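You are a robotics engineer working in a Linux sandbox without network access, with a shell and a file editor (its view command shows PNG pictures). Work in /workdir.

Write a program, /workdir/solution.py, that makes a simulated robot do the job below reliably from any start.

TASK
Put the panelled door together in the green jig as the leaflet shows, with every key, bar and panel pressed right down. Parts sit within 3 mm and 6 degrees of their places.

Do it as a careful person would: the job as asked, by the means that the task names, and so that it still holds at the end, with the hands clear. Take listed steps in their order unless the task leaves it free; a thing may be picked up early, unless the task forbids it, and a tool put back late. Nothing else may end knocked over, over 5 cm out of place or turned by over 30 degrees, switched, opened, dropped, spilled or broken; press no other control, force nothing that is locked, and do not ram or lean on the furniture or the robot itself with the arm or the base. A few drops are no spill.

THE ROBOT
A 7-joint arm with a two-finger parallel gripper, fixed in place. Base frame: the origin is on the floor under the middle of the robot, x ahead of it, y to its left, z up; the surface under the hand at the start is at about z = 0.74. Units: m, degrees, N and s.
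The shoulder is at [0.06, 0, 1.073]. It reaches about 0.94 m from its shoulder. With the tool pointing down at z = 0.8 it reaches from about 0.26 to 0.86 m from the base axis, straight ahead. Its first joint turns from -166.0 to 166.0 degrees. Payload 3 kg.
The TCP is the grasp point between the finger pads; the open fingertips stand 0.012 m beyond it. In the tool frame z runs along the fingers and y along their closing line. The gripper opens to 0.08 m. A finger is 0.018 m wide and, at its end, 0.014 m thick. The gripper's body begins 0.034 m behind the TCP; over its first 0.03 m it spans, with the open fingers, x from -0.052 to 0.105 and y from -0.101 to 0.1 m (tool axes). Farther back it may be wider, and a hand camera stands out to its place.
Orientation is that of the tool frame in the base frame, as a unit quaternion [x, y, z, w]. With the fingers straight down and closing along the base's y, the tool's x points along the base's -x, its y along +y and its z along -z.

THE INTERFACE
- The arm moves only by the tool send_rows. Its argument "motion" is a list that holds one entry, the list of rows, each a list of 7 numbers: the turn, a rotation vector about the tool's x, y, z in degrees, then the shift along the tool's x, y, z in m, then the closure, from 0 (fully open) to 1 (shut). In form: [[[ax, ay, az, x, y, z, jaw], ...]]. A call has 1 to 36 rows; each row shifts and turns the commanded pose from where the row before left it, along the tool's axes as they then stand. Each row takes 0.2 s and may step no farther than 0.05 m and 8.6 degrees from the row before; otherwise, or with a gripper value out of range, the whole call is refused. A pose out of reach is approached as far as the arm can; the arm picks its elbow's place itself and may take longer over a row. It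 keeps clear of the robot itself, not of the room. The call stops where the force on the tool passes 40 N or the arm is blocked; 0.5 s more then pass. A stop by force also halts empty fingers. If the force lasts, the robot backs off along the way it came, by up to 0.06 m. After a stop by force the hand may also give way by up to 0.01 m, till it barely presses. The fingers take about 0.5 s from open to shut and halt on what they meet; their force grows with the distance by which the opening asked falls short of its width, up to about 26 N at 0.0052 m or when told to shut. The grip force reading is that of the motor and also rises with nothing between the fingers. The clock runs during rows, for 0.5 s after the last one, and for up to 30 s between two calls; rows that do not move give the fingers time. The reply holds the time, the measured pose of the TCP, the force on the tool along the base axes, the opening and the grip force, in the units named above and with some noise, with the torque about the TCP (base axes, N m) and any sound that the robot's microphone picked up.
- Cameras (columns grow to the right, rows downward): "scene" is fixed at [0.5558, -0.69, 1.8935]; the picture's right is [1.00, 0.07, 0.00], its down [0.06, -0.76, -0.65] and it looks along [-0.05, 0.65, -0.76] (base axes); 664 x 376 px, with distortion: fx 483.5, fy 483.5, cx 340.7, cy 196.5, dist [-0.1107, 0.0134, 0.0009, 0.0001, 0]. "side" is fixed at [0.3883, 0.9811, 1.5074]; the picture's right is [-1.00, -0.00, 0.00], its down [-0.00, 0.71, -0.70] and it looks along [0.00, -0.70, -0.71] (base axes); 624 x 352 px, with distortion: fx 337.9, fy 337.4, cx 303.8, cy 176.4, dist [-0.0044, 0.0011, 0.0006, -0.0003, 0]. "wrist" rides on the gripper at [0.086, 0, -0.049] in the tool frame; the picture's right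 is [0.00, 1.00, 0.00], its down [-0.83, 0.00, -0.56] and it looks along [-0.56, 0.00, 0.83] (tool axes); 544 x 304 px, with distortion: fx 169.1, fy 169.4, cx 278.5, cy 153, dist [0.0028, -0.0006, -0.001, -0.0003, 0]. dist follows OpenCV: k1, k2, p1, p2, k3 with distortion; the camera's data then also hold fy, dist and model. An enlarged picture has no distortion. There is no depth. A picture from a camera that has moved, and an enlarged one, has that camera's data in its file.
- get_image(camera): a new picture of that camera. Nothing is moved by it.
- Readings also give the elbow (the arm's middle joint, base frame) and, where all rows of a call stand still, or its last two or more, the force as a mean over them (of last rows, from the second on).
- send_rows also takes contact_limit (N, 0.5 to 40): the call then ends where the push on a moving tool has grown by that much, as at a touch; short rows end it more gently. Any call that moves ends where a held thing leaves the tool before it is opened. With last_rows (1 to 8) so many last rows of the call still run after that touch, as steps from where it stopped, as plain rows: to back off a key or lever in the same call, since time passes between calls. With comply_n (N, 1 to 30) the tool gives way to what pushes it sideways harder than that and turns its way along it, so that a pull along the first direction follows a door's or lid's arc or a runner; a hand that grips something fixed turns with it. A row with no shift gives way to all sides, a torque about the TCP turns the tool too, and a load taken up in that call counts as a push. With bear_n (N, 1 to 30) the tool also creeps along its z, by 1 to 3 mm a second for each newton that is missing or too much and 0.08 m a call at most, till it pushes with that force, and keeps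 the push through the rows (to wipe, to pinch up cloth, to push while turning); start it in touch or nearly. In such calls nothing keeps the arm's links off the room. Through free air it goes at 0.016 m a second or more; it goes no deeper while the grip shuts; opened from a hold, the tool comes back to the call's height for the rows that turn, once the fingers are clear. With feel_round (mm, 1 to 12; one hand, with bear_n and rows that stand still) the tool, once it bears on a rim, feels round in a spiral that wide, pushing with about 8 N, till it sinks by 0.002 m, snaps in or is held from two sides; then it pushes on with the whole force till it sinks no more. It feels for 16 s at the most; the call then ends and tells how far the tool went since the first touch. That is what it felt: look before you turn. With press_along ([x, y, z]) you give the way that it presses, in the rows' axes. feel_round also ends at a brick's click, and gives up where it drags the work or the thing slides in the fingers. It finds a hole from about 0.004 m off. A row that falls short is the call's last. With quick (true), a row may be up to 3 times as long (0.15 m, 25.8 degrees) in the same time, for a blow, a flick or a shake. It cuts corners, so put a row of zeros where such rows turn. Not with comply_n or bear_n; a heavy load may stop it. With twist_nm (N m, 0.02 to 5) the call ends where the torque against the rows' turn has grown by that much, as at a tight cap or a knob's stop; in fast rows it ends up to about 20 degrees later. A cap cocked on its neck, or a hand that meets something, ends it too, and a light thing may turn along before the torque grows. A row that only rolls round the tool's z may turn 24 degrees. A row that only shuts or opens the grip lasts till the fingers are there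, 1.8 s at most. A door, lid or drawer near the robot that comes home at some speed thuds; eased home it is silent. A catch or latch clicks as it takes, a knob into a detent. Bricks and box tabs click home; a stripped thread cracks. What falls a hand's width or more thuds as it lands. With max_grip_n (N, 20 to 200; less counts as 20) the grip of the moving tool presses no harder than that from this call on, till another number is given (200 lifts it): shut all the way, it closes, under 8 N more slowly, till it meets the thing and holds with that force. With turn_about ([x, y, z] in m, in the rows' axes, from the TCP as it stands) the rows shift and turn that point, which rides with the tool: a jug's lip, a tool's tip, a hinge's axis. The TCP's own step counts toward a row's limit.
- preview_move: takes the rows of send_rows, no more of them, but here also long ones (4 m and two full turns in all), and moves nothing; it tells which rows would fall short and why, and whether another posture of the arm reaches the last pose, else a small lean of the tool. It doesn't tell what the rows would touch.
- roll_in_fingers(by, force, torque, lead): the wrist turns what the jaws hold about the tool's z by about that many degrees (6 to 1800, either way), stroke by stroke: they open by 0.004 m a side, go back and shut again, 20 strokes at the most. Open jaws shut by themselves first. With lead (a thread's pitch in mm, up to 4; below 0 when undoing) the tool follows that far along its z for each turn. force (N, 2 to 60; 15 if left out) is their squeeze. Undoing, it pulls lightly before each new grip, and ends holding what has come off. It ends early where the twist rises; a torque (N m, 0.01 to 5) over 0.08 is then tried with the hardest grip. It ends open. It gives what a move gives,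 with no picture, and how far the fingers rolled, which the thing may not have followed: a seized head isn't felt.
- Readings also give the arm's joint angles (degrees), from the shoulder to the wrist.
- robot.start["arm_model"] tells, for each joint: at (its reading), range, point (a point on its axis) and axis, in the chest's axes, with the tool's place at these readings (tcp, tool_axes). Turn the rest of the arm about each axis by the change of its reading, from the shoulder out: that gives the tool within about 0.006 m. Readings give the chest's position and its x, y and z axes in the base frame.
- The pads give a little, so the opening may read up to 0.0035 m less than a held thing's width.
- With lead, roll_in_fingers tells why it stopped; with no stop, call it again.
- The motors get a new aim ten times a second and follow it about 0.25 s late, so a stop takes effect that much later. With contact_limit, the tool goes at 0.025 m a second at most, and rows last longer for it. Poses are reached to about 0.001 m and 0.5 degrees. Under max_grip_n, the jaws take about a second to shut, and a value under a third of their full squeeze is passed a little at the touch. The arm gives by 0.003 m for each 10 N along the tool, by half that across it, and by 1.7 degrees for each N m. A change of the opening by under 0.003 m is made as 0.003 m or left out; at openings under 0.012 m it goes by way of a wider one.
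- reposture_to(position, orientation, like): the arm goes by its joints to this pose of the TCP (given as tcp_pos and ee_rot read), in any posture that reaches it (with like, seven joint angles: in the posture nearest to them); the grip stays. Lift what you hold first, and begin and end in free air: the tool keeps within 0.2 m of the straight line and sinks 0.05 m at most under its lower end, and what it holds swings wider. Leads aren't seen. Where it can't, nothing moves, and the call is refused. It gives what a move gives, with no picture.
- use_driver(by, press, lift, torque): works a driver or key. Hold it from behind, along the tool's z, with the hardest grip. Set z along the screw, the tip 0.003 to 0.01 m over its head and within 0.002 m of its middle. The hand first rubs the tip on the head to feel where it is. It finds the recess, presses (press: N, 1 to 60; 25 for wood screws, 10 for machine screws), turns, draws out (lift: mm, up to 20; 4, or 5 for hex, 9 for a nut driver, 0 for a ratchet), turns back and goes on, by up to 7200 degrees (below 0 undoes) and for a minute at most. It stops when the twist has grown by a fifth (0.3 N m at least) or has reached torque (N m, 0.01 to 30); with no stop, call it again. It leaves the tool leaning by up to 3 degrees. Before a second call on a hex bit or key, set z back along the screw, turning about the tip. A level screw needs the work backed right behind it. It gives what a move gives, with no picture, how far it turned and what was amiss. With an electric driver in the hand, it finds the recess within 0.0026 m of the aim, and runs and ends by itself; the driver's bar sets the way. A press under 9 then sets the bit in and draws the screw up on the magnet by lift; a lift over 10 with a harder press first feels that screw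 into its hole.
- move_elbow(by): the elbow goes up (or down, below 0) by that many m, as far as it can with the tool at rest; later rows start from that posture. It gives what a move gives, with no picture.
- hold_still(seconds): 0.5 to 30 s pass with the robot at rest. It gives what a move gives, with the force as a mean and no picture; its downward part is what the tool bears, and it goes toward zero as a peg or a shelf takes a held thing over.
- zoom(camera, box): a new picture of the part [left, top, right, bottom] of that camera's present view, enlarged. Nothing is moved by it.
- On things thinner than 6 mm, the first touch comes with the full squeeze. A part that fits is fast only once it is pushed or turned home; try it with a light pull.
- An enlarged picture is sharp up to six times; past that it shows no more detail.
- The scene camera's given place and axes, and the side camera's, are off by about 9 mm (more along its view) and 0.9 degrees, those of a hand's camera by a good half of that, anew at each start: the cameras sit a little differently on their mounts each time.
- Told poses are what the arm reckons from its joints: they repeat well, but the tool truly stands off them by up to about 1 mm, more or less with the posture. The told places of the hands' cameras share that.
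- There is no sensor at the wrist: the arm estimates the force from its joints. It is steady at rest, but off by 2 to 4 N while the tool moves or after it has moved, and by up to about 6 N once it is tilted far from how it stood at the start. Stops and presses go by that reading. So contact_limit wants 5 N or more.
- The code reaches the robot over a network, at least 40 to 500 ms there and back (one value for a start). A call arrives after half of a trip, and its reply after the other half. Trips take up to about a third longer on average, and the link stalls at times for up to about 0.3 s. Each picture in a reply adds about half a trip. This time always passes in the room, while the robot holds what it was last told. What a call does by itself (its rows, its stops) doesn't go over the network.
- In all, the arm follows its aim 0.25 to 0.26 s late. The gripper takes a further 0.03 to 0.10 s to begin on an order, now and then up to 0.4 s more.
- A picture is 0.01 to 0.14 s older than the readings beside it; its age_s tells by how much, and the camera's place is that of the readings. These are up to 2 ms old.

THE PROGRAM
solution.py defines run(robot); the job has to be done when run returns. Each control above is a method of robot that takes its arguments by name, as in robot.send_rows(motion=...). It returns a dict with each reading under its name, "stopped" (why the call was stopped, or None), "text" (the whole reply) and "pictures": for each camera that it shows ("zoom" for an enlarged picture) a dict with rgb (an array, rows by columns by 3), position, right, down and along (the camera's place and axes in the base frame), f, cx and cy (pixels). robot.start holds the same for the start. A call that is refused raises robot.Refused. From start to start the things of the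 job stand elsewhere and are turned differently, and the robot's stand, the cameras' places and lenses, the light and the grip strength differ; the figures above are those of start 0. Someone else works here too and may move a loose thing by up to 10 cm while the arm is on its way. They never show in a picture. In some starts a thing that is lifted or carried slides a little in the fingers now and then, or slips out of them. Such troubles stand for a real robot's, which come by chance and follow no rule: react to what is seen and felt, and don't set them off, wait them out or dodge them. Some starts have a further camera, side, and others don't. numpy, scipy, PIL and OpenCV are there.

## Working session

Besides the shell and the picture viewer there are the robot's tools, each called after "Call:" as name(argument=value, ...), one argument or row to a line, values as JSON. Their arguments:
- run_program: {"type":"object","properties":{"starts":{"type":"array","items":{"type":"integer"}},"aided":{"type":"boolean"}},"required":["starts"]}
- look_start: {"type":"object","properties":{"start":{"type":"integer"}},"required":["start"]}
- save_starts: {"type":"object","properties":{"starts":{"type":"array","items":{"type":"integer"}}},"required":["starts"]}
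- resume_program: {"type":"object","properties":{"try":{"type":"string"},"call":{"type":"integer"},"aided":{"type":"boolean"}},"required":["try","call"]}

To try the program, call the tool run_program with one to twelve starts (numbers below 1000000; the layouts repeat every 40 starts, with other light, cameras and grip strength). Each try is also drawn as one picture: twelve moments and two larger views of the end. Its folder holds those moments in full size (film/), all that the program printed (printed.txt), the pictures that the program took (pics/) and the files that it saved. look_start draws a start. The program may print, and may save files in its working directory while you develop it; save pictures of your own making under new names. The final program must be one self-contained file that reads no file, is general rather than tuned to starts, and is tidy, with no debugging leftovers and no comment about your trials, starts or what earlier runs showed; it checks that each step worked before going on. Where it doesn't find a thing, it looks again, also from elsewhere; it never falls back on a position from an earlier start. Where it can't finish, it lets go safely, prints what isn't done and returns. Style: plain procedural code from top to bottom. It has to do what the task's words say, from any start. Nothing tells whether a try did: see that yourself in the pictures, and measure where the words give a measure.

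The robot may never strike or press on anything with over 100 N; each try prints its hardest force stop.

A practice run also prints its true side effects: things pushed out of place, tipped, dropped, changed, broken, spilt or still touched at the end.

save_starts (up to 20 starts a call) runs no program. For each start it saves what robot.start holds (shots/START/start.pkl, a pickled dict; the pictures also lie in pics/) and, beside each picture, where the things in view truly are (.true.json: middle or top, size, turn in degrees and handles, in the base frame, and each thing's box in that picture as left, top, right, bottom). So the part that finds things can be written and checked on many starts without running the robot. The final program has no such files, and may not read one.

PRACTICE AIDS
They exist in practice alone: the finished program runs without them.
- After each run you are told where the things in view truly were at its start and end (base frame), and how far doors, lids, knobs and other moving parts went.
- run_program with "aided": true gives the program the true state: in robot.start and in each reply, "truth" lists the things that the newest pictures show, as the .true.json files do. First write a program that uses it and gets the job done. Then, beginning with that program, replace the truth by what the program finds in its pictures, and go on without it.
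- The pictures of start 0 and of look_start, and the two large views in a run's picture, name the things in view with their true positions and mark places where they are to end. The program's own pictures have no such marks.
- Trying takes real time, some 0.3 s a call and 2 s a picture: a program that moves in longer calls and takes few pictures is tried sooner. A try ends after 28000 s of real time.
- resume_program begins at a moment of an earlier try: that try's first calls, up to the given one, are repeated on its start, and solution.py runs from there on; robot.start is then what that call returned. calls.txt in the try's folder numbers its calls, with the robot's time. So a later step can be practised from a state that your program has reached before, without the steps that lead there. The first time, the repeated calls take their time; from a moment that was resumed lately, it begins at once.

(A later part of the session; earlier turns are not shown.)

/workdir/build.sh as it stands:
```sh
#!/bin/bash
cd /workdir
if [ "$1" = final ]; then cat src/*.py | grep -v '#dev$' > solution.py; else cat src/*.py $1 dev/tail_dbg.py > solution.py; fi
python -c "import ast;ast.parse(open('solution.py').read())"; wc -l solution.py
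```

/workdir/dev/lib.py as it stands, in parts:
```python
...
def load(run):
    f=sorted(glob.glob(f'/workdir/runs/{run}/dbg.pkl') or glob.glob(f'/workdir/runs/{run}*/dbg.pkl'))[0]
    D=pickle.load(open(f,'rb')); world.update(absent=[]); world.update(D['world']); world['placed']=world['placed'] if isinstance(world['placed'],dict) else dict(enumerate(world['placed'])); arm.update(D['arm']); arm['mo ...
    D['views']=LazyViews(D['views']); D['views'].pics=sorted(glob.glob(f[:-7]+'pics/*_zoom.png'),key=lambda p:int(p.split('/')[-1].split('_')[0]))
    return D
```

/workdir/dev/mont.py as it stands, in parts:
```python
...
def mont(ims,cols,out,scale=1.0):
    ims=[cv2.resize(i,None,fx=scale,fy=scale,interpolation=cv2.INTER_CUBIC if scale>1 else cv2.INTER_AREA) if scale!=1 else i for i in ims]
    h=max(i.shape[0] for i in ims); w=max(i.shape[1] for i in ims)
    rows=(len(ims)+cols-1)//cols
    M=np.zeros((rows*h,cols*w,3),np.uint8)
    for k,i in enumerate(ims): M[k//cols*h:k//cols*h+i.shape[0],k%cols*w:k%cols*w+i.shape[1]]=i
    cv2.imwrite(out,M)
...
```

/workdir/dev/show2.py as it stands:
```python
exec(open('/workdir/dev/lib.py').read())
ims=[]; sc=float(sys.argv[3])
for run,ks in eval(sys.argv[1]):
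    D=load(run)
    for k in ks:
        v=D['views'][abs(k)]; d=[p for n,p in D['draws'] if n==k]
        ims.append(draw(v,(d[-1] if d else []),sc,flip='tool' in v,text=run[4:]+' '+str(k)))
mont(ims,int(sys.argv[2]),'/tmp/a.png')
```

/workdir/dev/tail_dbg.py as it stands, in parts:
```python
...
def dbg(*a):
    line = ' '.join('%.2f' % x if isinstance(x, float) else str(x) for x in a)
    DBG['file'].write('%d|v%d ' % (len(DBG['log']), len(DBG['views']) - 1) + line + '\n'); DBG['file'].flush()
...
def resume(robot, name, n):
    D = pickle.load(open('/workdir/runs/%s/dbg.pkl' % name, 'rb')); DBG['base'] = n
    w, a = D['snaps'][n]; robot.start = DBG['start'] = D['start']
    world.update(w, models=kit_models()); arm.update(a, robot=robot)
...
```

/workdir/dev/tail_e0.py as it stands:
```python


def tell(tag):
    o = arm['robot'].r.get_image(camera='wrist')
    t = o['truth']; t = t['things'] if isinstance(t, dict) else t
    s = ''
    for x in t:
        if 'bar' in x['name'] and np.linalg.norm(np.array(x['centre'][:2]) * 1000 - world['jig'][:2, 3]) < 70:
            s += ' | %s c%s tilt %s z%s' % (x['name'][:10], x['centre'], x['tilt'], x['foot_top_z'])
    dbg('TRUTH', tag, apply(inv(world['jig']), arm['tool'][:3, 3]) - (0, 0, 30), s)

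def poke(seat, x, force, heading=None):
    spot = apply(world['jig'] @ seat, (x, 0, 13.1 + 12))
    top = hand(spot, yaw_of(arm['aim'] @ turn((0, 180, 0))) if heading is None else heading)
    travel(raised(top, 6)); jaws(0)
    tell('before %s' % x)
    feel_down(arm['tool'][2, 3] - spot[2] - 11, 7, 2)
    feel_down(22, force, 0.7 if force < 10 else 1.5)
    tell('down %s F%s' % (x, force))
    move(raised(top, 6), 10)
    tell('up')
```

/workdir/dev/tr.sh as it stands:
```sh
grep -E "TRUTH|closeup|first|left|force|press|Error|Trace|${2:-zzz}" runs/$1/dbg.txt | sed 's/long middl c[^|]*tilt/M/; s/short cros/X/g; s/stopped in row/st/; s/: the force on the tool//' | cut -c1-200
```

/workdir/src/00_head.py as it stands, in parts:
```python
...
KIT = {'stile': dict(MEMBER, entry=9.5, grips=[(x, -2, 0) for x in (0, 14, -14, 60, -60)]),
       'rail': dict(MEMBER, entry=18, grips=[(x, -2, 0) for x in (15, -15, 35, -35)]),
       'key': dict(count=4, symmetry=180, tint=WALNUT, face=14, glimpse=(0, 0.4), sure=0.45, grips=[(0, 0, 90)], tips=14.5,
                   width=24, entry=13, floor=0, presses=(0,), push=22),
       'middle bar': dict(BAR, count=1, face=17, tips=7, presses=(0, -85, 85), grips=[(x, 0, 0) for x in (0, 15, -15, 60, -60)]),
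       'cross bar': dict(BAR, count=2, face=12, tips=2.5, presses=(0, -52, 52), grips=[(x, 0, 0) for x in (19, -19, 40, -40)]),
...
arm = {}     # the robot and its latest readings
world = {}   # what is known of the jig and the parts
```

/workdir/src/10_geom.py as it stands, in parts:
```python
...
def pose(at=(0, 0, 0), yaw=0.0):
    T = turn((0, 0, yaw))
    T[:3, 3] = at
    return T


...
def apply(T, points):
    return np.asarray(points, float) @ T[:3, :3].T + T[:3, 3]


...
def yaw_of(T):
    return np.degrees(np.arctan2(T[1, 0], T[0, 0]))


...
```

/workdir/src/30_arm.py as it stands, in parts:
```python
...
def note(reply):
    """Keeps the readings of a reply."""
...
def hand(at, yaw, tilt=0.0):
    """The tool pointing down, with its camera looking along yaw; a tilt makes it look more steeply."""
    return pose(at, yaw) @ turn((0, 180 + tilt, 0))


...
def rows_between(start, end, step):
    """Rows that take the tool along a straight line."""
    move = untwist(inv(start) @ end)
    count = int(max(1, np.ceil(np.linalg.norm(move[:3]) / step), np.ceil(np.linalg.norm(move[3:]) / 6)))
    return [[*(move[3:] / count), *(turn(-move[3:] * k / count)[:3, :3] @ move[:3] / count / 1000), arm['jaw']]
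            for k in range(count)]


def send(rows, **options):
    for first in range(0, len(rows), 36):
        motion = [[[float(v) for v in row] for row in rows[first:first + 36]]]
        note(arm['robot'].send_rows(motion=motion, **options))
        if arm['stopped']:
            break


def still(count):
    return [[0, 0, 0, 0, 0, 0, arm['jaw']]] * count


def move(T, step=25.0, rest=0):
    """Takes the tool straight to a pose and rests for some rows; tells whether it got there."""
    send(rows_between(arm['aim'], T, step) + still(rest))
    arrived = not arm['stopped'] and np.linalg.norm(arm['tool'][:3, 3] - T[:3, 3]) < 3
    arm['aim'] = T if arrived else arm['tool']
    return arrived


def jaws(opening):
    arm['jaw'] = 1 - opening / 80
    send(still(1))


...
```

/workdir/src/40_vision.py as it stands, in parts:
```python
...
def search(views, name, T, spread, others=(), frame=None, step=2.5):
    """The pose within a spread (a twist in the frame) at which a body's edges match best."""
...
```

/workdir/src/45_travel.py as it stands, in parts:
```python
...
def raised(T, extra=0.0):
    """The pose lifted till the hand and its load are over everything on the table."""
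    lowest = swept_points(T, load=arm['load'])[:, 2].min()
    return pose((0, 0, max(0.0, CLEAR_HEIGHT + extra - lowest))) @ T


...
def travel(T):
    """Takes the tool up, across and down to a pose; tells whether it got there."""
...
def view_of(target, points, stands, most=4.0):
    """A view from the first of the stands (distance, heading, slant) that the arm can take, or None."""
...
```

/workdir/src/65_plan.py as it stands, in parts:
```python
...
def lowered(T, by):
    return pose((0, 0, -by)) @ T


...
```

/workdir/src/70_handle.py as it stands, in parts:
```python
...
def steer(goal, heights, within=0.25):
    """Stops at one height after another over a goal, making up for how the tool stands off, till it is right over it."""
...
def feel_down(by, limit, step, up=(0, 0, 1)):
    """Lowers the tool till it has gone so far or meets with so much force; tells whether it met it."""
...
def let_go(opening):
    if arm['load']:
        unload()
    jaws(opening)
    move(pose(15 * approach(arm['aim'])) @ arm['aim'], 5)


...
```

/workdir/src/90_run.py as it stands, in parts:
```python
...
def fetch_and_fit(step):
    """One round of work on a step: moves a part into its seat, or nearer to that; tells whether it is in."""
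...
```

```bash
cd /workdir && python - <<'E'
import pickle,glob,collections
c=collections.Counter()
for f in glob.glob('runs/019_*/dbg.pkl')[:6]:
    for k,a,o in pickle.load(open(f,'rb'))['log']:
        if isinstance(o,dict):
            for l in o.get('text','').split('\n'): c[l.split(':')[0][:50]]+=1
print(c.most_common(40))
E
cat dev/tail_e0.py > dev/tail_e4.py && cat >> dev/tail_e4.py <<'E'

def stepwise(n, dz, limit=18):
    for k in range(n):
        send(rows_between(arm['aim'], lowered(arm['aim'], dz), 1) + still(3)); arm['aim'] = lowered(arm['aim'], dz)
        tq = [l for l in arm['text'].split('\n') if l.startswith('torque')]
        tell('step F %s %s' % (arm['force'], tq))
        if arm['force'][2] > limit: break

def poke2(y, depth):
    spot = apply(world['jig'], (-37, y, 18 + 12 + depth))
    top = hand(spot, yaw_of(world['jig']) + 90)
    travel(raised(top, 6)); jaws(0)
    feel_down(arm['tool'][2, 3] - spot[2] - 12, 7, 2)
    feel_down(12, 5, 0.7)
    tell('poke %s F %s' % (y, arm['force']))
    move(raised(top, 6), 10); tell('up')

def lower_in(name, goal):
    steer(lowered(goal, -13), (4.5, 3, 2, 3, 2))
    stepwise(22, 1, 14)
    stepwise(14, -1)
    steer(lowered(goal, -13), (3, 2, 3, 2))
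    stepwise(9, 1, 14)
    let_go(18); tell('let go')
    for y in (60, -60, 60):
        poke2(y, 2)
    raise SystemExit

def run(robot):
    resume(robot, '019_start1', 370)
    note(robot.hold_still(seconds=0.5))
    try: fetch_and_fit(9)
    except SystemExit: pass
E
./build.sh dev/tail_e4.py
```

```text
[('time', 4104), ('tcp_pos', 4104), ('ee_rot', 4104), ('contact_force', 4104), ('torque', 4104), ('opening', 4104), ('grasp_force', 4104), ('joint angles', 4104), ('elbow', 4104), ('chest position', 4104), ('chest axes', 4104), ("joints allow a turn about the tool's z of", 3072), ('mean force', 1362), ('stops so far', 442), ('stopped in row 7', 141), ('stopped in row 8', 132), ('1.00 times; it has an f, cx and cy of its own', 96), ('1.37 times; it has an f, cx and cy of its own', 83), ('stopped in row 9', 71), ('1.38 times; it has an f, cx and cy of its own', 63), ('stopped in row 6', 51), ('stopped in row 10', 39), ('stopped in row 11', 33), ('1.36 times; it has an f, cx and cy of its own', 30), ('1.54 times; it has an f, cx and cy of its own', 21), ('stopped in row 12', 20), ('1.41 times; it has an f, cx and cy of its own', 18), ('1.34 times; it has an f, cx and cy of its own', 16), ('1.33 times; it has an f, cx and cy of its own', 14), ('stopped in row 5', 13), ('1.55 times; it has an f, cx and cy of its own', 13), ('1.39 times; it has an f, cx and cy of its own', 12), ('1.42 times; it has an f, cx and cy of its own', 12), ('1.88 times; it has an f, cx and cy of its own', 12), ('1.32 times; it has an f, cx and cy of its own', 11), ('1.90 times; it has an f, cx and cy of its own', 11), ('1.89 times; it has an f, cx and cy of its own', 11), ('1.80 times; it has an f, cx and cy of its own', 11), ('1.87 times; it has an f, cx and cy of its own', 10), ('1.83 times; it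 has an f, cx and cy of its own', 10)]
1529 solution.py
```

Call:
resume_program(
  try="019_start1",
  call=370,
  aided=true,
)

```text
start 1: the program ran to its end; ended at 775 s after 114 calls; force stops 0; side effects: none; picture: runs/023_start1/film.png
truly, at the start (base frame, m): long mitred stile middle [0.447, 0.255, 0.757], turned -4.0 degrees; short mitred rail middle [0.48, 0.116, 0.757], turned -4.0 degrees; short cross bar middle [0.428, -0.453, 0.754], turned 2.0 degrees; long mitred stile middle [0.442, 0.187, 0.757], turned -4.0 degrees; short mitred rail middle [0.476, 0.049, 0.757], turned -4.0 degrees; short cross bar middle [0.429, -0.493, 0.754], turned 2.0 degrees; long middle bar middle [0.446, -0.408, 0.757], turned 2.0 degrees; walnut panel middle [0.334, -0.605, 0.758], turned -88.0 degrees; walnut panel middle [0.484, -0.599, 0.758], turned -88.0 degrees; oak panel middle [0.409, -0.602, 0.758], turned -88.0 degrees; oak panel middle [0.573, -0.521, 0.758], turned -88.0 degrees; walnut panel middle [0.574, -0.602, 0.758], turned -170.0 degrees; walnut panel middle [0.321, -0.533, 0.758], turned -88.0 degrees; butterfly key middle [0.283, 0.156, 0.76], turned 39.0 degrees; butterfly key middle [0.294, 0.066, 0.76], turned -96.0 degrees; butterfly key middle [0.334, 0.137, 0.76], turned -53.0 degrees
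truly, at the end (base frame, m): long mitred stile middle [0.381, -0.19, 0.763], turned -90.0 degrees; short mitred rail middle [0.466, -0.069, 0.763], turned -180.0 degrees; short cross bar middle [0.466, -0.153, 0.775], turned 0.0 degrees; long mitred stile middle [0.55, -0.19, 0.763], turned 90.0 degrees; short mitred rail middle [0.466, -0.311, 0.763], turned 0.0 degrees; short cross bar middle [0.429, -0.493, 0.754], turned 2.0 degrees; long middle bar middle [0.466, -0.191, 0.763], turned 90.0 degrees; walnut panel middle [0.334, -0.605, 0.758], turned -88.0 degrees; walnut panel middle [0.484, -0.599, 0.758], turned -88.0 degrees; oak panel middle [0.409, -0.602, 0.758], turned -88.0 degrees; oak panel middle [0.573, -0.521, 0.758], turned -88.0 degrees; walnut panel middle [0.574, -0.602, 0.758], turned -170.0 degrees; walnut panel middle [0.321, -0.533, 0.758], turned -88.0 degrees; butterfly key middle [0.381, -0.068, 0.771], turned -136.0 degrees; butterfly key middle [0.55, -0.313, 0.771], turned 46.0 degrees; butterfly key middle [0.38, -0.312, 0.771], turned -45.0 degrees
real 193 s; cpu 2 s; MB 188 calls 73 placed 9
```

```bash
cd /workdir && bash dev/tr.sh $(ls runs | tail -1) STOP | sed 's/| M 0 z\[0.754, 0.772\]//; s/TRUTH//'
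```

```text
20|v4  step F [-0.8 -2.6  2. ] ['torque: [0.29, 0.02, -0.09]'] [-37.43 -18.89   4.42]  | X c[0.466, -0.153, 0.78] tilt 0 z[0.773, 0.787] 
21|v4  step F [-0.9 -2.6  2.4] ['torque: [0.4, -0.01, -0.02]'] [-37.43 -18.99   3.32]  | X c[0.466, -0.153, 0.779] tilt 0 z[0.772, 0.786] 
22|v4  step F [-0.7 -2.4  2. ] ['torque: [0.24, 0.04, 0.03]'] [-37.43 -18.99   2.22]  | X c[0.466, -0.153, 0.778] tilt 0 z[0.771, 0.785] 
23|v4  step F [-1.  -2.3  4.7] ['torque: [0.15, 0.1, 0.02]'] [-37.33 -18.89   2.02]  | X c[0.466, -0.153, 0.778] tilt 0 z[0.771, 0.785] 
24|v4  step F [-1.9 -1.5  7.6] ['torque: [0.09, 0.1, -0.02]'] [-36.93 -18.89   1.72]  | X c[0.466, -0.154, 0.778] tilt 0 z[0.771, 0.784] 
25|v4  step F [-2.3 -1.8  7.6] ['torque: [0.11, 0.03, -0.04]'] [-36.93 -18.89   1.72]  | X c[0.466, -0.154, 0.778] tilt 0 z[0.771, 0.784] 
26|v4  step F [-3.  -1.5  9.8] ['torque: [0.11, 0.03, -0.02]'] [-36.73 -18.78   1.72]  | X c[0.466, -0.154, 0.777] tilt 0 z[0.771, 0.784] 
27|v4  step F [-2.9 -2.1 12.3] ['torque: [0.19, -0.17, -0.03]'] [-36.73 -18.58   1.22]  | X c[0.466, -0.154, 0.777] tilt 1 z[0.77, 0.784] 
28|v4  step F [-2.4 -2.  12.1] ['torque: [0.16, -0.12, -0.06]'] [-37.13 -18.39   0.22]  | X c[0.466, -0.154, 0.776] tilt 1 z[0.769, 0.783] 
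29|v4  step F [-3.3 -2.4 13.7] ['torque: [0.17, -0.14, -0.04]'] [-37.13 -18.39   0.02]  | X c[0.466, -0.154, 0.776] tilt 1 z[0.769, 0.783] 
30|v4  step F [-3.4 -2.2 14.6] ['torque: [0.12, -0.13, -0.04]'] [-37.13 -18.39  -0.18]  | X c[0.466, -0.154, 0.776] tilt 1 z[0.768, 0.783] 
31|v4  step F [-3.4 -2.3 13.7] ['torque: [0.11, -0.16, -0.07]'] [-36.93 -18.59  -0.38]  | X c[0.466, -0.153, 0.776] tilt 1 z[0.768, 0.783] 
32|v4  step F [-1.8 -2.7  9.2] ['torque: [0.11, -0.11, -0.04]'] [-37.03 -18.49  -0.48]  | X c[0.466, -0.153, 0.776] tilt 1 z[0.768, 0.783] 
33|v4  step F [-0.7 -3.2  6.5] ['torque: [0.14, -0.13, -0.05]'] [-37.13 -18.49  -0.48]  | X c[0.466, -0.153, 0.776] tilt 1 z[0.768, 0.783] 
34|v4  step F [-2.1 -2.   4.6] ['torque: [0.13, -0.18, -0.08]'] [-37.03 -18.49  -0.48]  | X c[0.466, -0.153, 0.776] tilt 1 z[0.768, 0.783] 
35|v4  step F [ 1.2 -2.6  1.4] ['torque: [0.18, -0.3, -0.11]'] [-37.63 -18.69  -0.38]  | X c[0.466, -0.153, 0.776] tilt 1 z[0.768, 0.783] 
36|v4  step F [-0.5 -2.2 -0.3] ['torque: [0.19, -0.05, -0.04]'] [-37.63 -18.79   0.02]  | X c[0.466, -0.153, 0.776] tilt 1 z[0.769, 0.783] 
37|v4  step F [-0.9 -1.9 -0.2] ['torque: [0.18, -0.08, -0.08]'] [-37.63 -18.69   0.62]  | X c[0.466, -0.153, 0.777] tilt 1 z[0.769, 0.784] 
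38|v4  step F [-0.7 -2.7 -0.3] ['torque: [0.27, 0.02, -0.11]'] [-37.53 -18.59   1.72]  | X c[0.466, -0.153, 0.778] tilt 1 z[0.77, 0.785] 
39|v4  step F [-0.6 -2.7 -0.4] ['torque: [0.22, 0.06, -0.01]'] [-37.53 -18.69   2.92]  | X c[0.466, -0.153, 0.779] tilt 1 z[0.772, 0.786] 
40|v4  step F [-1.  -2.4 -0.2] ['torque: [0.24, 0.02, -0.03]'] [-37.53 -18.69   3.42]  | X c[0.466, -0.153, 0.779] tilt 1 z[0.772, 0.787] 
41|v4  step F [-0.7 -2.3 -0.1] ['torque: [0.19, -0.1, -0.1]'] [-37.53 -18.49   4.62]  | X c[0.466, -0.153, 0.78] tilt 1 z[0.773, 0.788] 
42|v4  step F [-0.8 -1.9 -0.1] ['torque: [0.2, -0.18, -0.05]'] [-37.33 -18.59   5.72]  | X c[0.466, -0.153, 0.782] tilt 1 z[0.774, 0.789] 
43|v4  step F [-0.8 -1.9  0. ] ['torque: [0.26, -0.07, 0.09]'] [-37.43 -18.69   6.62]  | X c[0.466, -0.153, 0.783] tilt 1 z[0.775, 0.79] 
44|v4  step F [-1.  -1.9  0.2] ['torque: [0.2, -0.05, -0.02]'] [-37.53 -18.59   7.82]  | X c[0.466, -0.153, 0.784] tilt 1 z[0.776, 0.791] 
47|v4  step F [-0.9 -1.3  0.4] ['torque: [0.17, 0.0, 0.01]'] [-36.93 -18.99   3.32]  | X c[0.466, -0.153, 0.779] tilt 1 z[0.772, 0.786] 
48|v4  step F [-1.1 -1.7  0.4] ['torque: [0.23, -0.1, -0.01]'] [-37.03 -18.99   1.82]  | X c[0.466, -0.153, 0.778] tilt 1 z[0.77, 0.785] 
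49|v4  step F [-0.7 -1.7  0.4] ['torque: [0.18, 0.0, -0.03]'] [-36.93 -18.89   0.82]  | X c[0.466, -0.153, 0.777] tilt 1 z[0.77, 0.784] 
50|v4  step F [-1.  -1.9  0.7] ['torque: [0.18, -0.06, -0.06]'] [-37.03 -18.89   0.02]  | X c[0.466, -0.153, 0.776] tilt 1 z[0.769, 0.784] 
51|v4  step F [-0.3 -1.7  3.2] ['torque: [0.1, -0.16, 0.0]'] [-37.03 -18.79  -0.48]  | X c[0.466, -0.153, 0.776] tilt 1 z[0.768, 0.783] 
52|v4  step F [-1.9 -1.6  5. ] ['torque: [0.12, -0.32, 0.0]'] [-37.03 -18.79  -0.48]  | X c[0.466, -0.153, 0.776] tilt 1 z[0.768, 0.783] 
53|v4  step F [-1.5 -1.2  8.2] ['torque: [0.11, 0.03, 0.0]'] [-37.03 -18.79  -0.58]  | X c[0.466, -0.153, 0.776] tilt 1 z[0.768, 0.783] 
54|v4  step F [-3.1 -1.1 10.4] ['torque: [0.13, -0.15, -0.01]'] [-36.93 -18.69  -0.58]  | X c[0.466, -0.153, 0.776] tilt 1 z[0.768, 0.783] 
55|v4  step F [-1.6 -2.3 12.3] ['torque: [0.13, -0.09, 0.0]'] [-37.03 -18.59  -0.78]  | X c[0.466, -0.153, 0.775] tilt 1 z[0.768, 0.783] 
57|v4  let go [-37.22 -18.79   9.92]  | X c[0.466, -0.153, 0.775] tilt 1 z[0.768, 0.783] 
62|v4 feel 12 short 10.53 [-1.8 -2.2  1.9] st 4 
62|v4  poke 60 F [-1.8 -2.2  1.9] [-37.73  59.81  12.13]  | X c[0.466, -0.153, 0.775] tilt 1 z[0.768, 0.783] 
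63|v4  up [-37.02  59.91  26.73]  | X c[0.466, -0.153, 0.775] tilt 1 z[0.768, 0.783] 
67|v4 feel 12 short 8.11 [-1.8 -1.6  2.2] st 8 
67|v4  poke -60 F [-1.8 -1.6  2.2] [-36.8  -60.19  10.31]  | X c[0.466, -0.153, 0.775] tilt 1 z[0.768, 0.783] 
68|v4  up [-37.   -59.89  27.01]  | X c[0.466, -0.153, 0.775] tilt 1 z[0.768, 0.783] 
72|v4 feel 12 short 9.83 [-1.9  0.4  0. ] st 6 
72|v4  poke 60 F [-1.9  0.4  0. ] [-37.73  59.81  12.23]  | X c[0.466, -0.153, 0.775] tilt 1 z[0.768, 0.783] 
73|v4  up [-36.33  60.32  26.43]  | X c[0.466, -0.153, 0.775] tilt 1 z[0.768, 0.783] 
```

```bash
cd /workdir && python - <<'E'
s=open('dev/tail_e4.py').read()
s=s[:s.index('def lower_in')]
open('dev/tail_e0.py','w').write(s)
open('dev/tail_e5.py','w').write(s+'''
def lower_in(name, goal):
    steer(lowered(goal, -13), (4.5, 3, 2, 3, 2))
    stepwise(30, 1, 24)
    stepwise(16, -1, 99)
    stepwise(12, 1, 15)
    move(lowered(arm['aim'], -4), 1, 2)
    let_go(18); tell('let go')
    for y in (0, 55, -55):
        spot = apply(world['jig'], (-37, y, 18 + 12))
        top = hand(spot, yaw_of(world['jig']) + 90)
        travel(raised(top, 6)); jaws(0)
        feel_down(arm['tool'][2, 3] - spot[2] - 11, 7, 2)
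        stepwise(14, 1, 10)
        stepwise(12, -1, 99)
        move(raised(top, 6), 10); tell('up')
    raise SystemExit

def run(robot):
    resume(robot, '019_start1', 370)
    note(robot.hold_still(seconds=0.5))
    try: fetch_and_fit(9)
    except SystemExit: pass
''')
E
./build.sh dev/tail_e5.py
```

```text
1536 solution.py
```

Call:
resume_program(
  try="019_start1",
  call=370,
  aided=true,
)

```text
start 1: the program ran to its end; ended at 952 s after 280 calls; force stops 0; side effects: none; picture: runs/024_start1/film.png
truly, at the start (base frame, m): long mitred stile middle [0.447, 0.255, 0.757], turned -4.0 degrees; short mitred rail middle [0.48, 0.116, 0.757], turned -4.0 degrees; short cross bar middle [0.428, -0.453, 0.754], turned 2.0 degrees; long mitred stile middle [0.442, 0.187, 0.757], turned -4.0 degrees; short mitred rail middle [0.476, 0.049, 0.757], turned -4.0 degrees; short cross bar middle [0.429, -0.493, 0.754], turned 2.0 degrees; long middle bar middle [0.446, -0.408, 0.757], turned 2.0 degrees; walnut panel middle [0.334, -0.605, 0.758], turned -88.0 degrees; walnut panel middle [0.484, -0.599, 0.758], turned -88.0 degrees; oak panel middle [0.409, -0.602, 0.758], turned -88.0 degrees; oak panel middle [0.573, -0.521, 0.758], turned -88.0 degrees; walnut panel middle [0.574, -0.602, 0.758], turned -170.0 degrees; walnut panel middle [0.321, -0.533, 0.758], turned -88.0 degrees; butterfly key middle [0.283, 0.156, 0.76], turned 39.0 degrees; butterfly key middle [0.294, 0.066, 0.76], turned -96.0 degrees; butterfly key middle [0.334, 0.137, 0.76], turned -53.0 degrees
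truly, at the end (base frame, m): long mitred stile middle [0.381, -0.191, 0.763], turned -90.0 degrees; short mitred rail middle [0.467, -0.069, 0.763], turned -180.0 degrees; short cross bar middle [0.466, -0.154, 0.77], turned 0.0 degrees; long mitred stile middle [0.55, -0.191, 0.763], turned 90.0 degrees; short mitred rail middle [0.466, -0.312, 0.763], turned 0.0 degrees; short cross bar middle [0.429, -0.493, 0.754], turned 2.0 degrees; long middle bar middle [0.466, -0.191, 0.763], turned 90.0 degrees; walnut panel middle [0.334, -0.605, 0.758], turned -88.0 degrees; walnut panel middle [0.484, -0.599, 0.758], turned -88.0 degrees; oak panel middle [0.409, -0.602, 0.758], turned -88.0 degrees; oak panel middle [0.573, -0.521, 0.758], turned -88.0 degrees; walnut panel middle [0.574, -0.602, 0.758], turned -170.0 degrees; walnut panel middle [0.321, -0.533, 0.758], turned -88.0 degrees; butterfly key middle [0.381, -0.069, 0.771], turned -135.0 degrees; butterfly key middle [0.551, -0.313, 0.771], turned 46.0 degrees; butterfly key middle [0.381, -0.312, 0.771], turned -44.0 degrees
real 465 s; cpu 3 s; MB 189 calls 157 placed 9
```

```bash
cd /workdir && cat > dev/tr2.py <<'E'
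import re,sys
for l in open(f'/workdir/runs/{sys.argv[1]}/dbg.txt'):
    if 'TRUTH' not in l:
        if re.search('STOP|Error|Trace|press|first',l): print(l.strip()[:120])
        continue
    m=re.search(r'step F \[(.*?)\].*?\] *\'\] \[(.*?)\]',l); z=re.findall(r'short cros.*?z\[(.*?)\]',l); z=' '.join('(%d %d)'%(round(float(a.split(',')[0])*1000-759),round(float(a.split(',')[1])*1000-772)) for a in z)
    if m: print('F%s z%s %s'%(m[1].split()[2],m[2].split()[2],z),end=' | ')
    else: print('\n##',l.split('TRUTH')[1].split('|')[0].strip(),z)
E
python dev/tr2.py $(ls runs | tail -1)
```

```text
F1.3 z3.62 (13 14) | F1. z2.72 (12 13) | F3.6 z2.42 (12 12) | F6.9 z2.32 (12 12) | F8.9 z1.92 (12 12) | F8.6 z1.92 (12 12) | F9.3 z1.12 (10 12) | F11.8 z1.02 (10 12) | F13. z0.62 (10 12) | F13.2 z-0.08 (9 11) | F13.5 z-1.28 (7 11) | F13.8 z-2.98 (5 11) | F13.7 z-3.78 (4 11) | F14.2 z-4.18 (3 11) | F13.2 z-5.98 (1 11) | F13.9 z-6.28 (0 11) | F16.3 z-6.68 (0 11) | F19.6 z-6.68 (0 11) | F22.3 z-6.78 (0 11) | F24.6 z-6.98 (0 11) | F22.4 z-6.98 (0 11) | F19.4 z-7.08 (0 11) | F17.2 z-7.08 (0 11) | F14.3 z-7.08 (0 11) | F11.4 z-7.08 (0 11) | F8.6 z-7.08 (0 11) | F6.3 z-7.08 (0 11) | F4.4 z-7.08 (0 11) | F0.8 z-7.08 (0 11) | F-0.5 z-6.18 (1 11) | F-0.3 z-4.88 (2 12) | F-0.6 z-4.18 (3 13) | F-0.5 z-2.98 (4 14) | F-0.4 z-1.98 (5 15) | F-0.9 z-1.18 (6 16) | F-0.5 z-0.38 (7 17) | F-0.5 z-0.88 (6 16) | F0. z-1.88 (5 15) | F0.3 z-3.08 (4 14) | F0. z-3.88 (3 13) | F-0.3 z-4.78 (2 12) | F-0.4 z-5.48 (1 11) | F0.4 z-6.28 (1 11) | F2.6 z-6.78 (0 11) | F4.6 z-6.78 (0 11) | F6.4 z-6.78 (0 11) | F9.3 z-6.88 (0 11) | F12.1 z-6.88 (0 11) | 
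## let go [-37.53 -18.19   7.52] (0 11)
F2.5 z9.82 (0 11) | F2.5 z8.62 (0 11) | F2.1 z7.72 (0 11) | F3. z6.92 (0 11) | F4.7 z6.82 (0 11) | F7.5 z6.82 (0 11) | F9.9 z6.82 (0 10) | F12. z6.72 (0 10) | F10.2 z6.82 (0 10) | F7. z6.82 (0 10) | F5.2 z6.82 (0 10) | F2.5 z6.82 (0 10) | F2. z8.32 (0 10) | F2. z8.32 (0 10) | F2. z9.62 (0 10) | F1.8 z10.62 (0 10) | F2.3 z11.52 (0 10) | F2.2 z12.42 (0 10) | F2.2 z13.52 (0 10) | F2.1 z14.52 (0 10) | 
## up [-37.26  -0.39  27.12] (0 10)
F3.1 z10.93 (0 10) | F6.2 z10.83 (0 10) | F8.2 z10.63 (0 10) | F8.9 z9.53 (0 9) | F0.6 z5.83 (1 4) | F0.7 z5.13 (1 4) | F2.1 z4.63 (1 3) | F2.2 z3.13 (1 2) | F3. z2.63 (1 1) | F4.9 z1.83 (0 1) | F5.3 z1.33 (0 1) | F8.9 z1.33 (0 1) | F8.3 z1.23 (0 0) | F11.6 z1.13 (0 0) | F9.2 z1.13 (0 0) | F6.7 z1.23 (0 0) | F6.7 z1.23 (0 0) | F4.3 z1.23 (0 0) | F1.4 z1.23 (0 0) | F1. z2.83 (0 2) | F1.2 z3.93 (0 3) | F0.8 z4.83 (0 4) | F1. z5.73 (0 5) | F1. z6.93 (0 6) | F1.3 z7.93 (0 7) | F1.2 z8.93 (0 8) | 
## up [-37.08  54.71  26.33] (0 10)
F1.8 z10.01 (0 10) | F1.4 z8.61 (0 10) | F1.6 z7.61 (0 10) | F1.5 z6.91 (0 10) | F1.4 z5.61 (0 10) | F1.1 z4.61 (0 10) | F0.7 z3.81 (0 10) | F1.5 z2.91 (0 9) | F1.8 z1.91 (0 4) | F3.9 z1.51 (0 0) | F7. z1.41 (0 0) | F9.9 z1.41 (0 0) | F12.6 z1.31 (0 0) | F10. z1.41 (0 0) | F7.4 z1.41 (0 0) | F4.5 z1.41 (0 0) | F1.5 z1.51 (0 1) | F1.3 z2.91 (0 10) | F0.6 z3.91 (0 10) | F0.6 z5.01 (0 10) | F0.8 z6.01 (0 10) | F1.1 z6.91 (0 10) | F1.2 z8.01 (0 10) | F1.3 z9.01 (0 10) | F1. z9.51 (0 10) | 
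## up [-37.04 -54.59  26.41] (0 10)
```

```bash
cd /workdir && export OMP_NUM_THREADS=1; python - <<'E'
import re,glob,collections
R=collections.defaultdict(list)
for f in sorted(glob.glob('runs/019_*/dbg.txt')):
    name=None; cur=None
    for l in open(f):
        w=l.split()[1:]
        if not w: continue
        if w[0]=='=====': name=' '.join(w[2:]); 
        if name=='final': continue
        if w[0]=='first': cur=['f%.1f'%float(w[1])]; R[name].append(cur)
        elif w[0]=='left' and cur is not None: cur.append('L%.1f'%float(w[1]))
        elif w[0]=='touch' and cur is not None and len(cur)<3: cur.append('t%.1f'%float(w[1]))
        elif w[0]=='press' and cur is not None: cur.append('P%.1f'%(float(l.split('[')[1].split(']')[0].split()[0])-float(w[-1]))); cur=None
for n,v in R.items(): print(n, ' | '.join(' '.join(c) for c in v[:30]),'\n')
E
timeout 200 python dev/show2.py "[('021_start1',[-11,-12,-13])]" 2 1.7; ls runs/021_start1/pics | tail -12 | tr '\n' ' '
```

```text
stile f-0.2 L-0.2 t1.0 P0.6 | f2.9 L-0.9 t1.1 P0.2 | f0.1 L0.1 t0.4 P-0.1 | f-0.3 L-0.3 t0.5 P0.1 | f-0.1 L-0.1 t-0.2 P-0.8 | f3.2 L-0.4 t-0.1 P0.2 | f8.6 L-0.5 t1.0 P0.5 | f3.4 L-0.1 t1.3 P0.4 | f0.1 L0.1 t-0.7 P-1.1 | f-0.1 L-0.1 t-0.8 P-0.0 | f0.5 L0.5 t-0.3 P-0.8 | f1.1 L1.1 t-0.5 P-0.1 | f-0.0 L-0.0 t0.2 P-0.3 | f0.0 L0.0 t0.4 P0.1 | f7.1 L0.4 t0.1 P-0.3 | f-0.0 L-0.0 t0.1 P-0.1 | f0.7 L0.7 t0.6 P0.2 | f0.5 L0.5 t0.5 P0.1 | f-0.0 L-0.0 t-0.1 P-0.5 | f-0.2 L-0.2 t-0.0 P0.1 | f-0.0 L-0.0 t0.0 P-0.4 | f-0.1 L-0.1 t0.1 P0.2 | f-0.1 L-0.1 t1.0 P0.5 | f0.1 L0.1 t1.1 P0.8 

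rail f0.1 L0.1 t1.2 P0.1 | f-0.0 L-0.0 t1.4 P0.3 | f-0.0 L-0.0 t0.4 P0.1 | f-0.2 L-0.2 t0.5 P-0.1 | f0.1 L0.1 t-0.2 P0.0 | f-0.1 L-0.1 t-0.4 P-0.2 | f2.6 L-0.2 t1.3 P0.0 | f4.2 L-0.0 t1.3 P-0.1 | f-0.1 L-0.1 t-0.6 P0.1 | f-0.3 L-0.3 t-0.6 P0.1 | f0.0 L0.0 t-0.4 P0.0 | f0.1 L0.1 t-0.4 P-0.0 | f-0.0 L-0.0 t0.5 P0.2 | f-0.4 L-0.4 t0.0 P0.0 | f0.2 L0.2 t0.2 P0.0 | f0.3 L0.3 t0.1 P0.0 | f0.4 L0.4 t0.4 P-0.3 | f-0.0 L-0.0 t0.6 P0.1 | f-0.1 L-0.1 t-0.1 P-0.1 | f3.1 L-0.7 t-0.0 P0.0 | f-0.1 L-0.1 t0.2 P0.1 | f0.2 L0.2 t0.1 P-0.1 | f0.3 L0.3 t1.1 P-0.3 | f0.3 L0.3 t0.9 P-0.1 

key f0.2 L0.2 t1.1 P-0.1 | f11.7 L1.7 t1.0 P-0.2 | f0.2 L0.2 t1.1 P0.0 | f12.3 L3.7 t1.1 P0.1 | f0.3 L0.3 t0.4 P-0.0 | f11.2 L0.1 t0.5 P0.1 | f-0.1 L-0.1 t0.4 P0.1 | f0.2 L0.2 t0.5 P0.1 | f-0.1 L-0.1 t-0.1 P0.1 | f0.1 L0.1 t-0.4 P-0.0 | f11.8 L0.2 t-0.4 P-0.2 | f-0.0 L-0.0 t-0.3 P0.0 | f11.4 L0.1 t1.0 P-0.3 | f12.3 L0.2 t0.9 P-0.2 | f0.5 L0.5 t1.1 P-0.1 | f0.5 L0.5 t1.1 P0.3 | f0.6 L0.6 t-1.1 P-0.2 | f0.5 L0.5 t-0.8 P-0.0 | f0.2 L0.2 t-0.8 P-0.3 | f0.0 L0.0 t-1.0 P-0.2 | f0.5 L0.5 t-0.6 P-0.3 | f12.1 L0.2 t-0.3 P0.1 | f0.1 L0.1 t-0.3 P0.1 | f0.4 L0.4 t-0.5 P-0.0 | f11.8 L-0.1 t0.3 P0.1 | f-0.0 L-0.0 t0.2 P0.0 | f-0.2 L-0.2 t0.0 P-0.2 | f0.1 L0.1 t0.0 P-0.1 | f12.2 L0.2 t0.1 P0.1 | f0.1 L0.1 t-0.0 P-0.1 

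middle bar f1.7 L1.7 t2.8 P0.1 | f0.8 L0.8 t0.2 P-0.2 | f2.9 L0.1 t-0.1 P0.0 | f6.8 L4.4 t5.1 P0.0 | f6.8 L5.8 t6.2 P0.0 | f4.5 L2.3 t1.9 P0.1 | f6.9 L6.1 t6.3 P-0.0 | f3.5 L1.6 t1.2 P-0.1 | f2.0 L2.0 t2.0 P-0.2 | f6.6 L5.9 t6.0 P0.1 | f7.7 L6.1 t6.0 P-0.1 | f6.3 L4.6 t5.7 P0.1 

cross bar f11.2 L10.6 t12.5 P0.1 | f8.8 L8.1 t9.4 P0.1 | f10.6 L9.6 t10.3 P-0.0 | f0.3 L0.3 t0.5 P0.0 | f10.6 L6.1 t7.0 P0.1 | f10.7 L7.5 t8.2 P0.1 | f11.4 L9.1 t10.7 P0.1 | f10.9 L5.7 t7.4 P-0.0 | f3.5 L3.1 t4.8 P0.0 | f11.6 L7.8 t7.6 P0.0 | f12.6 L9.7 t9.6 P0.1 | f3.6 L-1.8 t-0.3 P-0.0 | f11.2 L9.2 t6.8 P-0.1 | f10.1 L4.6 t5.5 P0.2 | f10.9 L7.3 t8.3 P-0.1 | f10.8 L4.8 t5.7 P0.2 | f4.5 L0.2 t0.6 P0.0 | f0.0 L0.0 t0.4 P-0.2 | f10.0 L5.7 t6.9 P-0.3 | f0.7 L0.7 t-0.1 P0.1 | f0.2 L0.2 t0.2 P0.1 | f7.3 L5.5 t7.1 P-0.2 | f10.9 L6.3 t6.8 P-0.1 | f3.1 L-1.0 t1.2 P0.2 

oak panel f4.4 L4.4 t1.0 P-0.2 | f3.8 L3.8 t1.1 P-0.1 | f3.2 L3.2 t0.2 P-0.1 | f3.6 L3.6 t0.2 P-0.1 | f3.2 L3.2 t-0.5 P-0.2 | f3.6 L3.6 t-0.1 P0.1 | f3.6 L3.6 t1.2 P0.1 | f3.2 L3.2 t0.9 P-0.2 | f4.0 L4.0 t-0.8 P-0.1 | f3.8 L3.8 t-0.7 P0.0 | f3.5 L3.5 t-0.5 P-0.1 | f4.6 L4.6 t-0.4 P0.0 | f3.6 L3.6 t0.1 P-0.1 | f0.2 L0.2 t0.1 P-0.1 | f3.6 L3.6 t0.1 P0.1 | f3.8 L3.8 t-0.0 P0.0 | f3.0 L3.0 t0.6 P0.0 | f2.2 L2.2 t0.5 P-0.1 | f3.5 L3.5 t-0.3 P-0.1 | f4.3 L4.3 t-0.1 P0.1 | f3.5 L3.5 t-0.1 P-0.2 | f4.1 L4.1 t-0.2 P-0.2 | f4.2 L4.2 t0.8 P-0.2 | f11.5 L0.2 t0.9 P0.1 

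walnut panel f3.8 L3.8 t1.0 P-0.1 | f3.6 L3.6 t1.8 P0.7 | f3.4 L3.4 t1.0 P-0.2 | f4.7 L4.7 t1.7 P0.5 | f2.6 L2.6 t0.3 P-0.0 | f3.6 L3.6 t0.3 P-0.0 | f3.6 L3.6 t0.4 P0.0 | f3.4 L3.4 t0.3 P-0.1 | f3.5 L3.5 t-0.1 P0.2 | f4.0 L4.0 t-0.4 P-0.1 | f3.1 L3.1 t-0.2 P0.0 | f3.9 L3.9 t-0.2 P0.0 | f2.6 L2.6 t1.1 P0.1 | f11.1 L-0.1 t1.3 P0.2 | f11.8 L0.1 t2.9 P0.6 | f3.9 L3.9 t1.9 P0.8 | f3.2 L3.2 t-0.9 P-0.1 | f2.6 L2.6 t-0.9 P-0.1 | f2.6 L2.6 t-0.8 P-0.0 | f3.4 L3.4 t-0.5 P-0.1 | f2.5 L2.5 t-0.4 P0.0 | f3.3 L3.3 t-0.5 P-0.0 | f3.5 L3.5 t-0.3 P0.1 | f3.0 L3.0 t0.1 P-0.1 | f3.5 L3.5 t0.2 P0.0 | f3.8 L3.8 t0.3 P0.1 | f2.7 L2.7 t0.0 P-0.2 | f3.1 L3.1 t-0.1 P-0.1 | f4.0 L4.0 t-0.1 P-0.1 | f3.4 L3.4 t0.1 P0.1 

527_wrist.json 527_wrist.png 534_wrist.json 534_wrist.png 542_wrist.json 542_wrist.png 549_wrist.json 549_wrist.png 556_wrist.json 556_wrist.png 563_wrist.json 563_wrist.png 
```

```bash
cd /workdir && cat dev/tail_e0.py > dev/tail_e6.py && cat >> dev/tail_e6.py <<'E'

def closeups(places):
    for x, y, h, slant in places:
        c = apply(world['jig'], (x, y, 18))
        v = view_of(c, c + np.array([[12, 12, 0], [-12, -12, 0], [12, -12, 0], [-12, 12, 0]]), itertools.product((135, 150, 170), (yaw_of(world['jig']) + h,), (slant, slant - 8, slant + 8)), 6)
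        dbg('closeup', x, y, h, slant, v is not None)

def wiggle(y, ds):
    top = hand(apply(world['jig'], (-37, y, 5 + 4 + 12)), yaw_of(world['jig']) + 90)
    jaws(24); travel(raised(top, 6)); move(top, 3); jaws(0); tell('gripped')
    feel_down(8, 8, 1); tell('down')
    move(lowered(arm['aim'], -0.5), 1)
    base = arm['aim']
    for d in ds:
        move(pose(world['jig'][:3, :3] @ np.array([*d, 0])) @ base, 1, 2); tell('wiggle %s F %s' % (d, arm['force']))
    jaws(24); move(lowered(arm['aim'], -30), 5); tell('end')

def run(robot):
    resume(robot, '019_start1', 370)
    note(robot.hold_still(seconds=0.5))
    KIT['cross bar']['presses'] = (0,)
    fetch_and_fit(9)
    tell('placed')
    closeups([(-37, y, h, s) for y in (73, -73) for h, s in ((0, 45), (180, 45), (90, 0), (90, 45 if y < 0 else 25), (-90, 45))])
    for y in (45, -45):
        wiggle(y, [(0, 2), (0, -2), (0, 0), (2, 0), (-2, 0), (0, 0)])
E
./build.sh dev/tail_e6.py
```

```text
1539 solution.py
```

Call:
resume_program(
  try="019_start1",
  call=370,
  aided=true,
)

```text
start 1: the program ran to its end; ended at 822 s after 108 calls; force stops 0; side effects: none; picture: runs/025_start1/film.png
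truly, at the start (base frame, m): long mitred stile middle [0.447, 0.255, 0.757], turned -4.0 degrees; short mitred rail middle [0.48, 0.116, 0.757], turned -4.0 degrees; short cross bar middle [0.428, -0.453, 0.754], turned 2.0 degrees; long mitred stile middle [0.442, 0.187, 0.757], turned -4.0 degrees; short mitred rail middle [0.476, 0.049, 0.757], turned -4.0 degrees; short cross bar middle [0.429, -0.493, 0.754], turned 2.0 degrees; long middle bar middle [0.446, -0.408, 0.757], turned 2.0 degrees; walnut panel middle [0.334, -0.605, 0.758], turned -88.0 degrees; walnut panel middle [0.484, -0.599, 0.758], turned -88.0 degrees; oak panel middle [0.409, -0.602, 0.758], turned -88.0 degrees; oak panel middle [0.573, -0.521, 0.758], turned -88.0 degrees; walnut panel middle [0.574, -0.602, 0.758], turned -170.0 degrees; walnut panel middle [0.321, -0.533, 0.758], turned -88.0 degrees; butterfly key middle [0.283, 0.156, 0.76], turned 39.0 degrees; butterfly key middle [0.294, 0.066, 0.76], turned -96.0 degrees; butterfly key middle [0.334, 0.137, 0.76], turned -53.0 degrees
truly, at the end (base frame, m): long mitred stile middle [0.381, -0.19, 0.763], turned -90.0 degrees; short mitred rail middle [0.466, -0.069, 0.763], turned 180.0 degrees; short cross bar middle [0.465, -0.153, 0.77], turned 0.0 degrees; long mitred stile middle [0.55, -0.19, 0.763], turned 90.0 degrees; short mitred rail middle [0.466, -0.311, 0.763], turned 0.0 degrees; short cross bar middle [0.429, -0.493, 0.754], turned 2.0 degrees; long middle bar middle [0.466, -0.19, 0.763], turned 90.0 degrees; walnut panel middle [0.334, -0.605, 0.758], turned -88.0 degrees; walnut panel middle [0.484, -0.599, 0.758], turned -88.0 degrees; oak panel middle [0.409, -0.602, 0.758], turned -88.0 degrees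; oak panel middle [0.573, -0.521, 0.758], turned -88.0 degrees; walnut panel middle [0.574, -0.602, 0.758], turned -170.0 degrees; walnut panel middle [0.321, -0.533, 0.758], turned -88.0 degrees; butterfly key middle [0.381, -0.068, 0.771], turned -135.0 degrees; butterfly key middle [0.55, -0.312, 0.771], turned 44.0 degrees; butterfly key middle [0.38, -0.312, 0.771], turned -44.0 degrees
real 202 s; cpu 3 s; MB 189 calls 89 placed 10
```

```bash
cd /workdir && R=$(ls runs | tail -1); bash dev/tr.sh $R STOP | sed 's/| M 0 z\[0.754, 0.772\]//; s/TRUTH//'; cat > dev/last.py <<'E'
import sys,glob,cv2
sys.path.insert(0,'/workdir/dev'); from mont import mont
P=sorted(glob.glob(f'/workdir/runs/{sys.argv[1]}/pics/*_zoom.png'),key=lambda p:int(p.split('/')[-1].split('_')[0]))[-int(sys.argv[2]):]
ims=[]
for p in P:
    im=cv2.resize(cv2.imread(p)[::-1,::-1],None,fx=1.5,fy=1.5,interpolation=cv2.INTER_CUBIC)[:,100:-100].copy(); cv2.putText(im,p.split('/')[-1],(4,14),0,0.5,(255,0,0),1); ims.append(im)
mont(ims,3,'/tmp/a.png')
E
python dev/last.py $R 10
```

```text
23|v4 feel 15.95 short 13.30 [-1.6 -1.   1.8] st 6 
23|v4 first 12.35
26|v4 left 11.45 [ -0.85  -0.48 -11.44   0.08  -0.02   0.1 ]
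33|v5 feel 23.02 short 8.72 [-0.7 -2.4  2. ] st 11
37|v5 feel 24.02 short 13.32 [-1.5 -0.8  3.5] st 13
38|v5 press [1.32] 1.16
40|v6  placed [ -5.19  45.84 120.41]  | X c[0.466, -0.153, 0.77] tilt 4 z[0.759, 0.781] 
42|v7 closeup -37 73 0 45 True
44|v8 closeup -37 73 180 45 True
46|v9 closeup -37 73 90 0 True
48|v10 closeup -37 73 90 25 True
50|v11 closeup -37 73 -90 45 True
52|v12 closeup -37 -73 0 45 True
54|v13 closeup -37 -73 180 45 True
56|v14 closeup -37 -73 90 0 True
58|v15 closeup -37 -73 90 45 True
60|v16 closeup -37 -73 -90 45 True
64|v16  gripped [-37.43  45.03  -8.97]  | X c[0.466, -0.154, 0.77] tilt 3 z[0.759, 0.781] 
65|v16  down [-37.34  45.73 -16.37]  | X c[0.466, -0.154, 0.766] tilt 0 z[0.759, 0.773] 
67|v16  wiggle (0, 2) F [-4.5 -1.1  6. ] [-37.24  45.73 -16.47]  | X c[0.466, -0.154, 0.766] tilt 0 z[0.759, 0.773] 
68|v16  wiggle (0, -2) F [ 6.1 -1.7  3.7] [-37.24  45.63 -16.07]  | X c[0.466, -0.154, 0.766] tilt 0 z[0.759, 0.773] 
69|v16  wiggle (0, 0) F [-0.8 -1.9  4. ] [-37.24  45.63 -16.47]  | X c[0.466, -0.154, 0.766] tilt 0 z[0.759, 0.773] 
70|v16  wiggle (2, 0) F [0.8 3.4 4.1] [-37.04  45.63 -16.47]  | X c[0.466, -0.154, 0.766] tilt 0 z[0.759, 0.773] 
71|v16  wiggle (-2, 0) F [-0.4 -4.3  3.8] [-37.84  45.53 -16.47]  | X c[0.466, -0.153, 0.766] tilt 0 z[0.759, 0.773] 
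72|v16  wiggle (0, 0) F [ 1.5 -1.2  2.5] [-37.84  45.33 -16.07]  | X c[0.466, -0.153, 0.766] tilt 0 z[0.759, 0.773] 
74|v16  end [-36.63  44.93  13.33]  | X c[0.465, -0.153, 0.77] tilt 4 z[0.759, 0.781] 
79|v16  gripped [-36.69 -45.37  -9.19]  | X c[0.465, -0.154, 0.77] tilt 3 z[0.759, 0.781] 
80|v16 feel 8 short 7.61 [-0.4 -0.5  1.7] st 5 
80|v16  down [-36.79 -45.17  -9.39]  | X c[0.466, -0.154, 0.769] tilt 3 z[0.759, 0.78] 
82|v16  wiggle (0, 2) F [-4.5 -0.4  1.9] [-37.19 -44.87  -9.39]  | X c[0.466, -0.153, 0.769] tilt 3 z[0.759, 0.779] 
83|v16  wiggle (0, -2) F [ 2.5 -0.7  1.5] [-37.19 -45.57  -8.99]  | X c[0.465, -0.153, 0.77] tilt 3 z[0.759, 0.78] 
84|v16  wiggle (0, 0) F [-0.7 -0.8  1.2] [-37.19 -45.57  -8.79]  | X c[0.465, -0.153, 0.77] tilt 3 z[0.76, 0.78] 
85|v16  wiggle (2, 0) F [-0.1  1.7  1.2] [-36.19 -44.87  -8.79]  | X c[0.466, -0.154, 0.77] tilt 3 z[0.76, 0.78] 
86|v16  wiggle (-2, 0) F [-0.6 -4.6  0.9] [-37.6  -44.58  -8.59]  | X c[0.466, -0.153, 0.77] tilt 3 z[0.76, 0.78] 
87|v16  wiggle (0, 0) F [-0.6 -0.4  0.8] [-37.09 -45.17  -8.39]  | X c[0.465, -0.153, 0.77] tilt 3 z[0.76, 0.78] 
89|v16  end [-36.48 -45.17  21.01]  | X c[0.465, -0.153, 0.77] tilt 3 z[0.76, 0.78] 
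```

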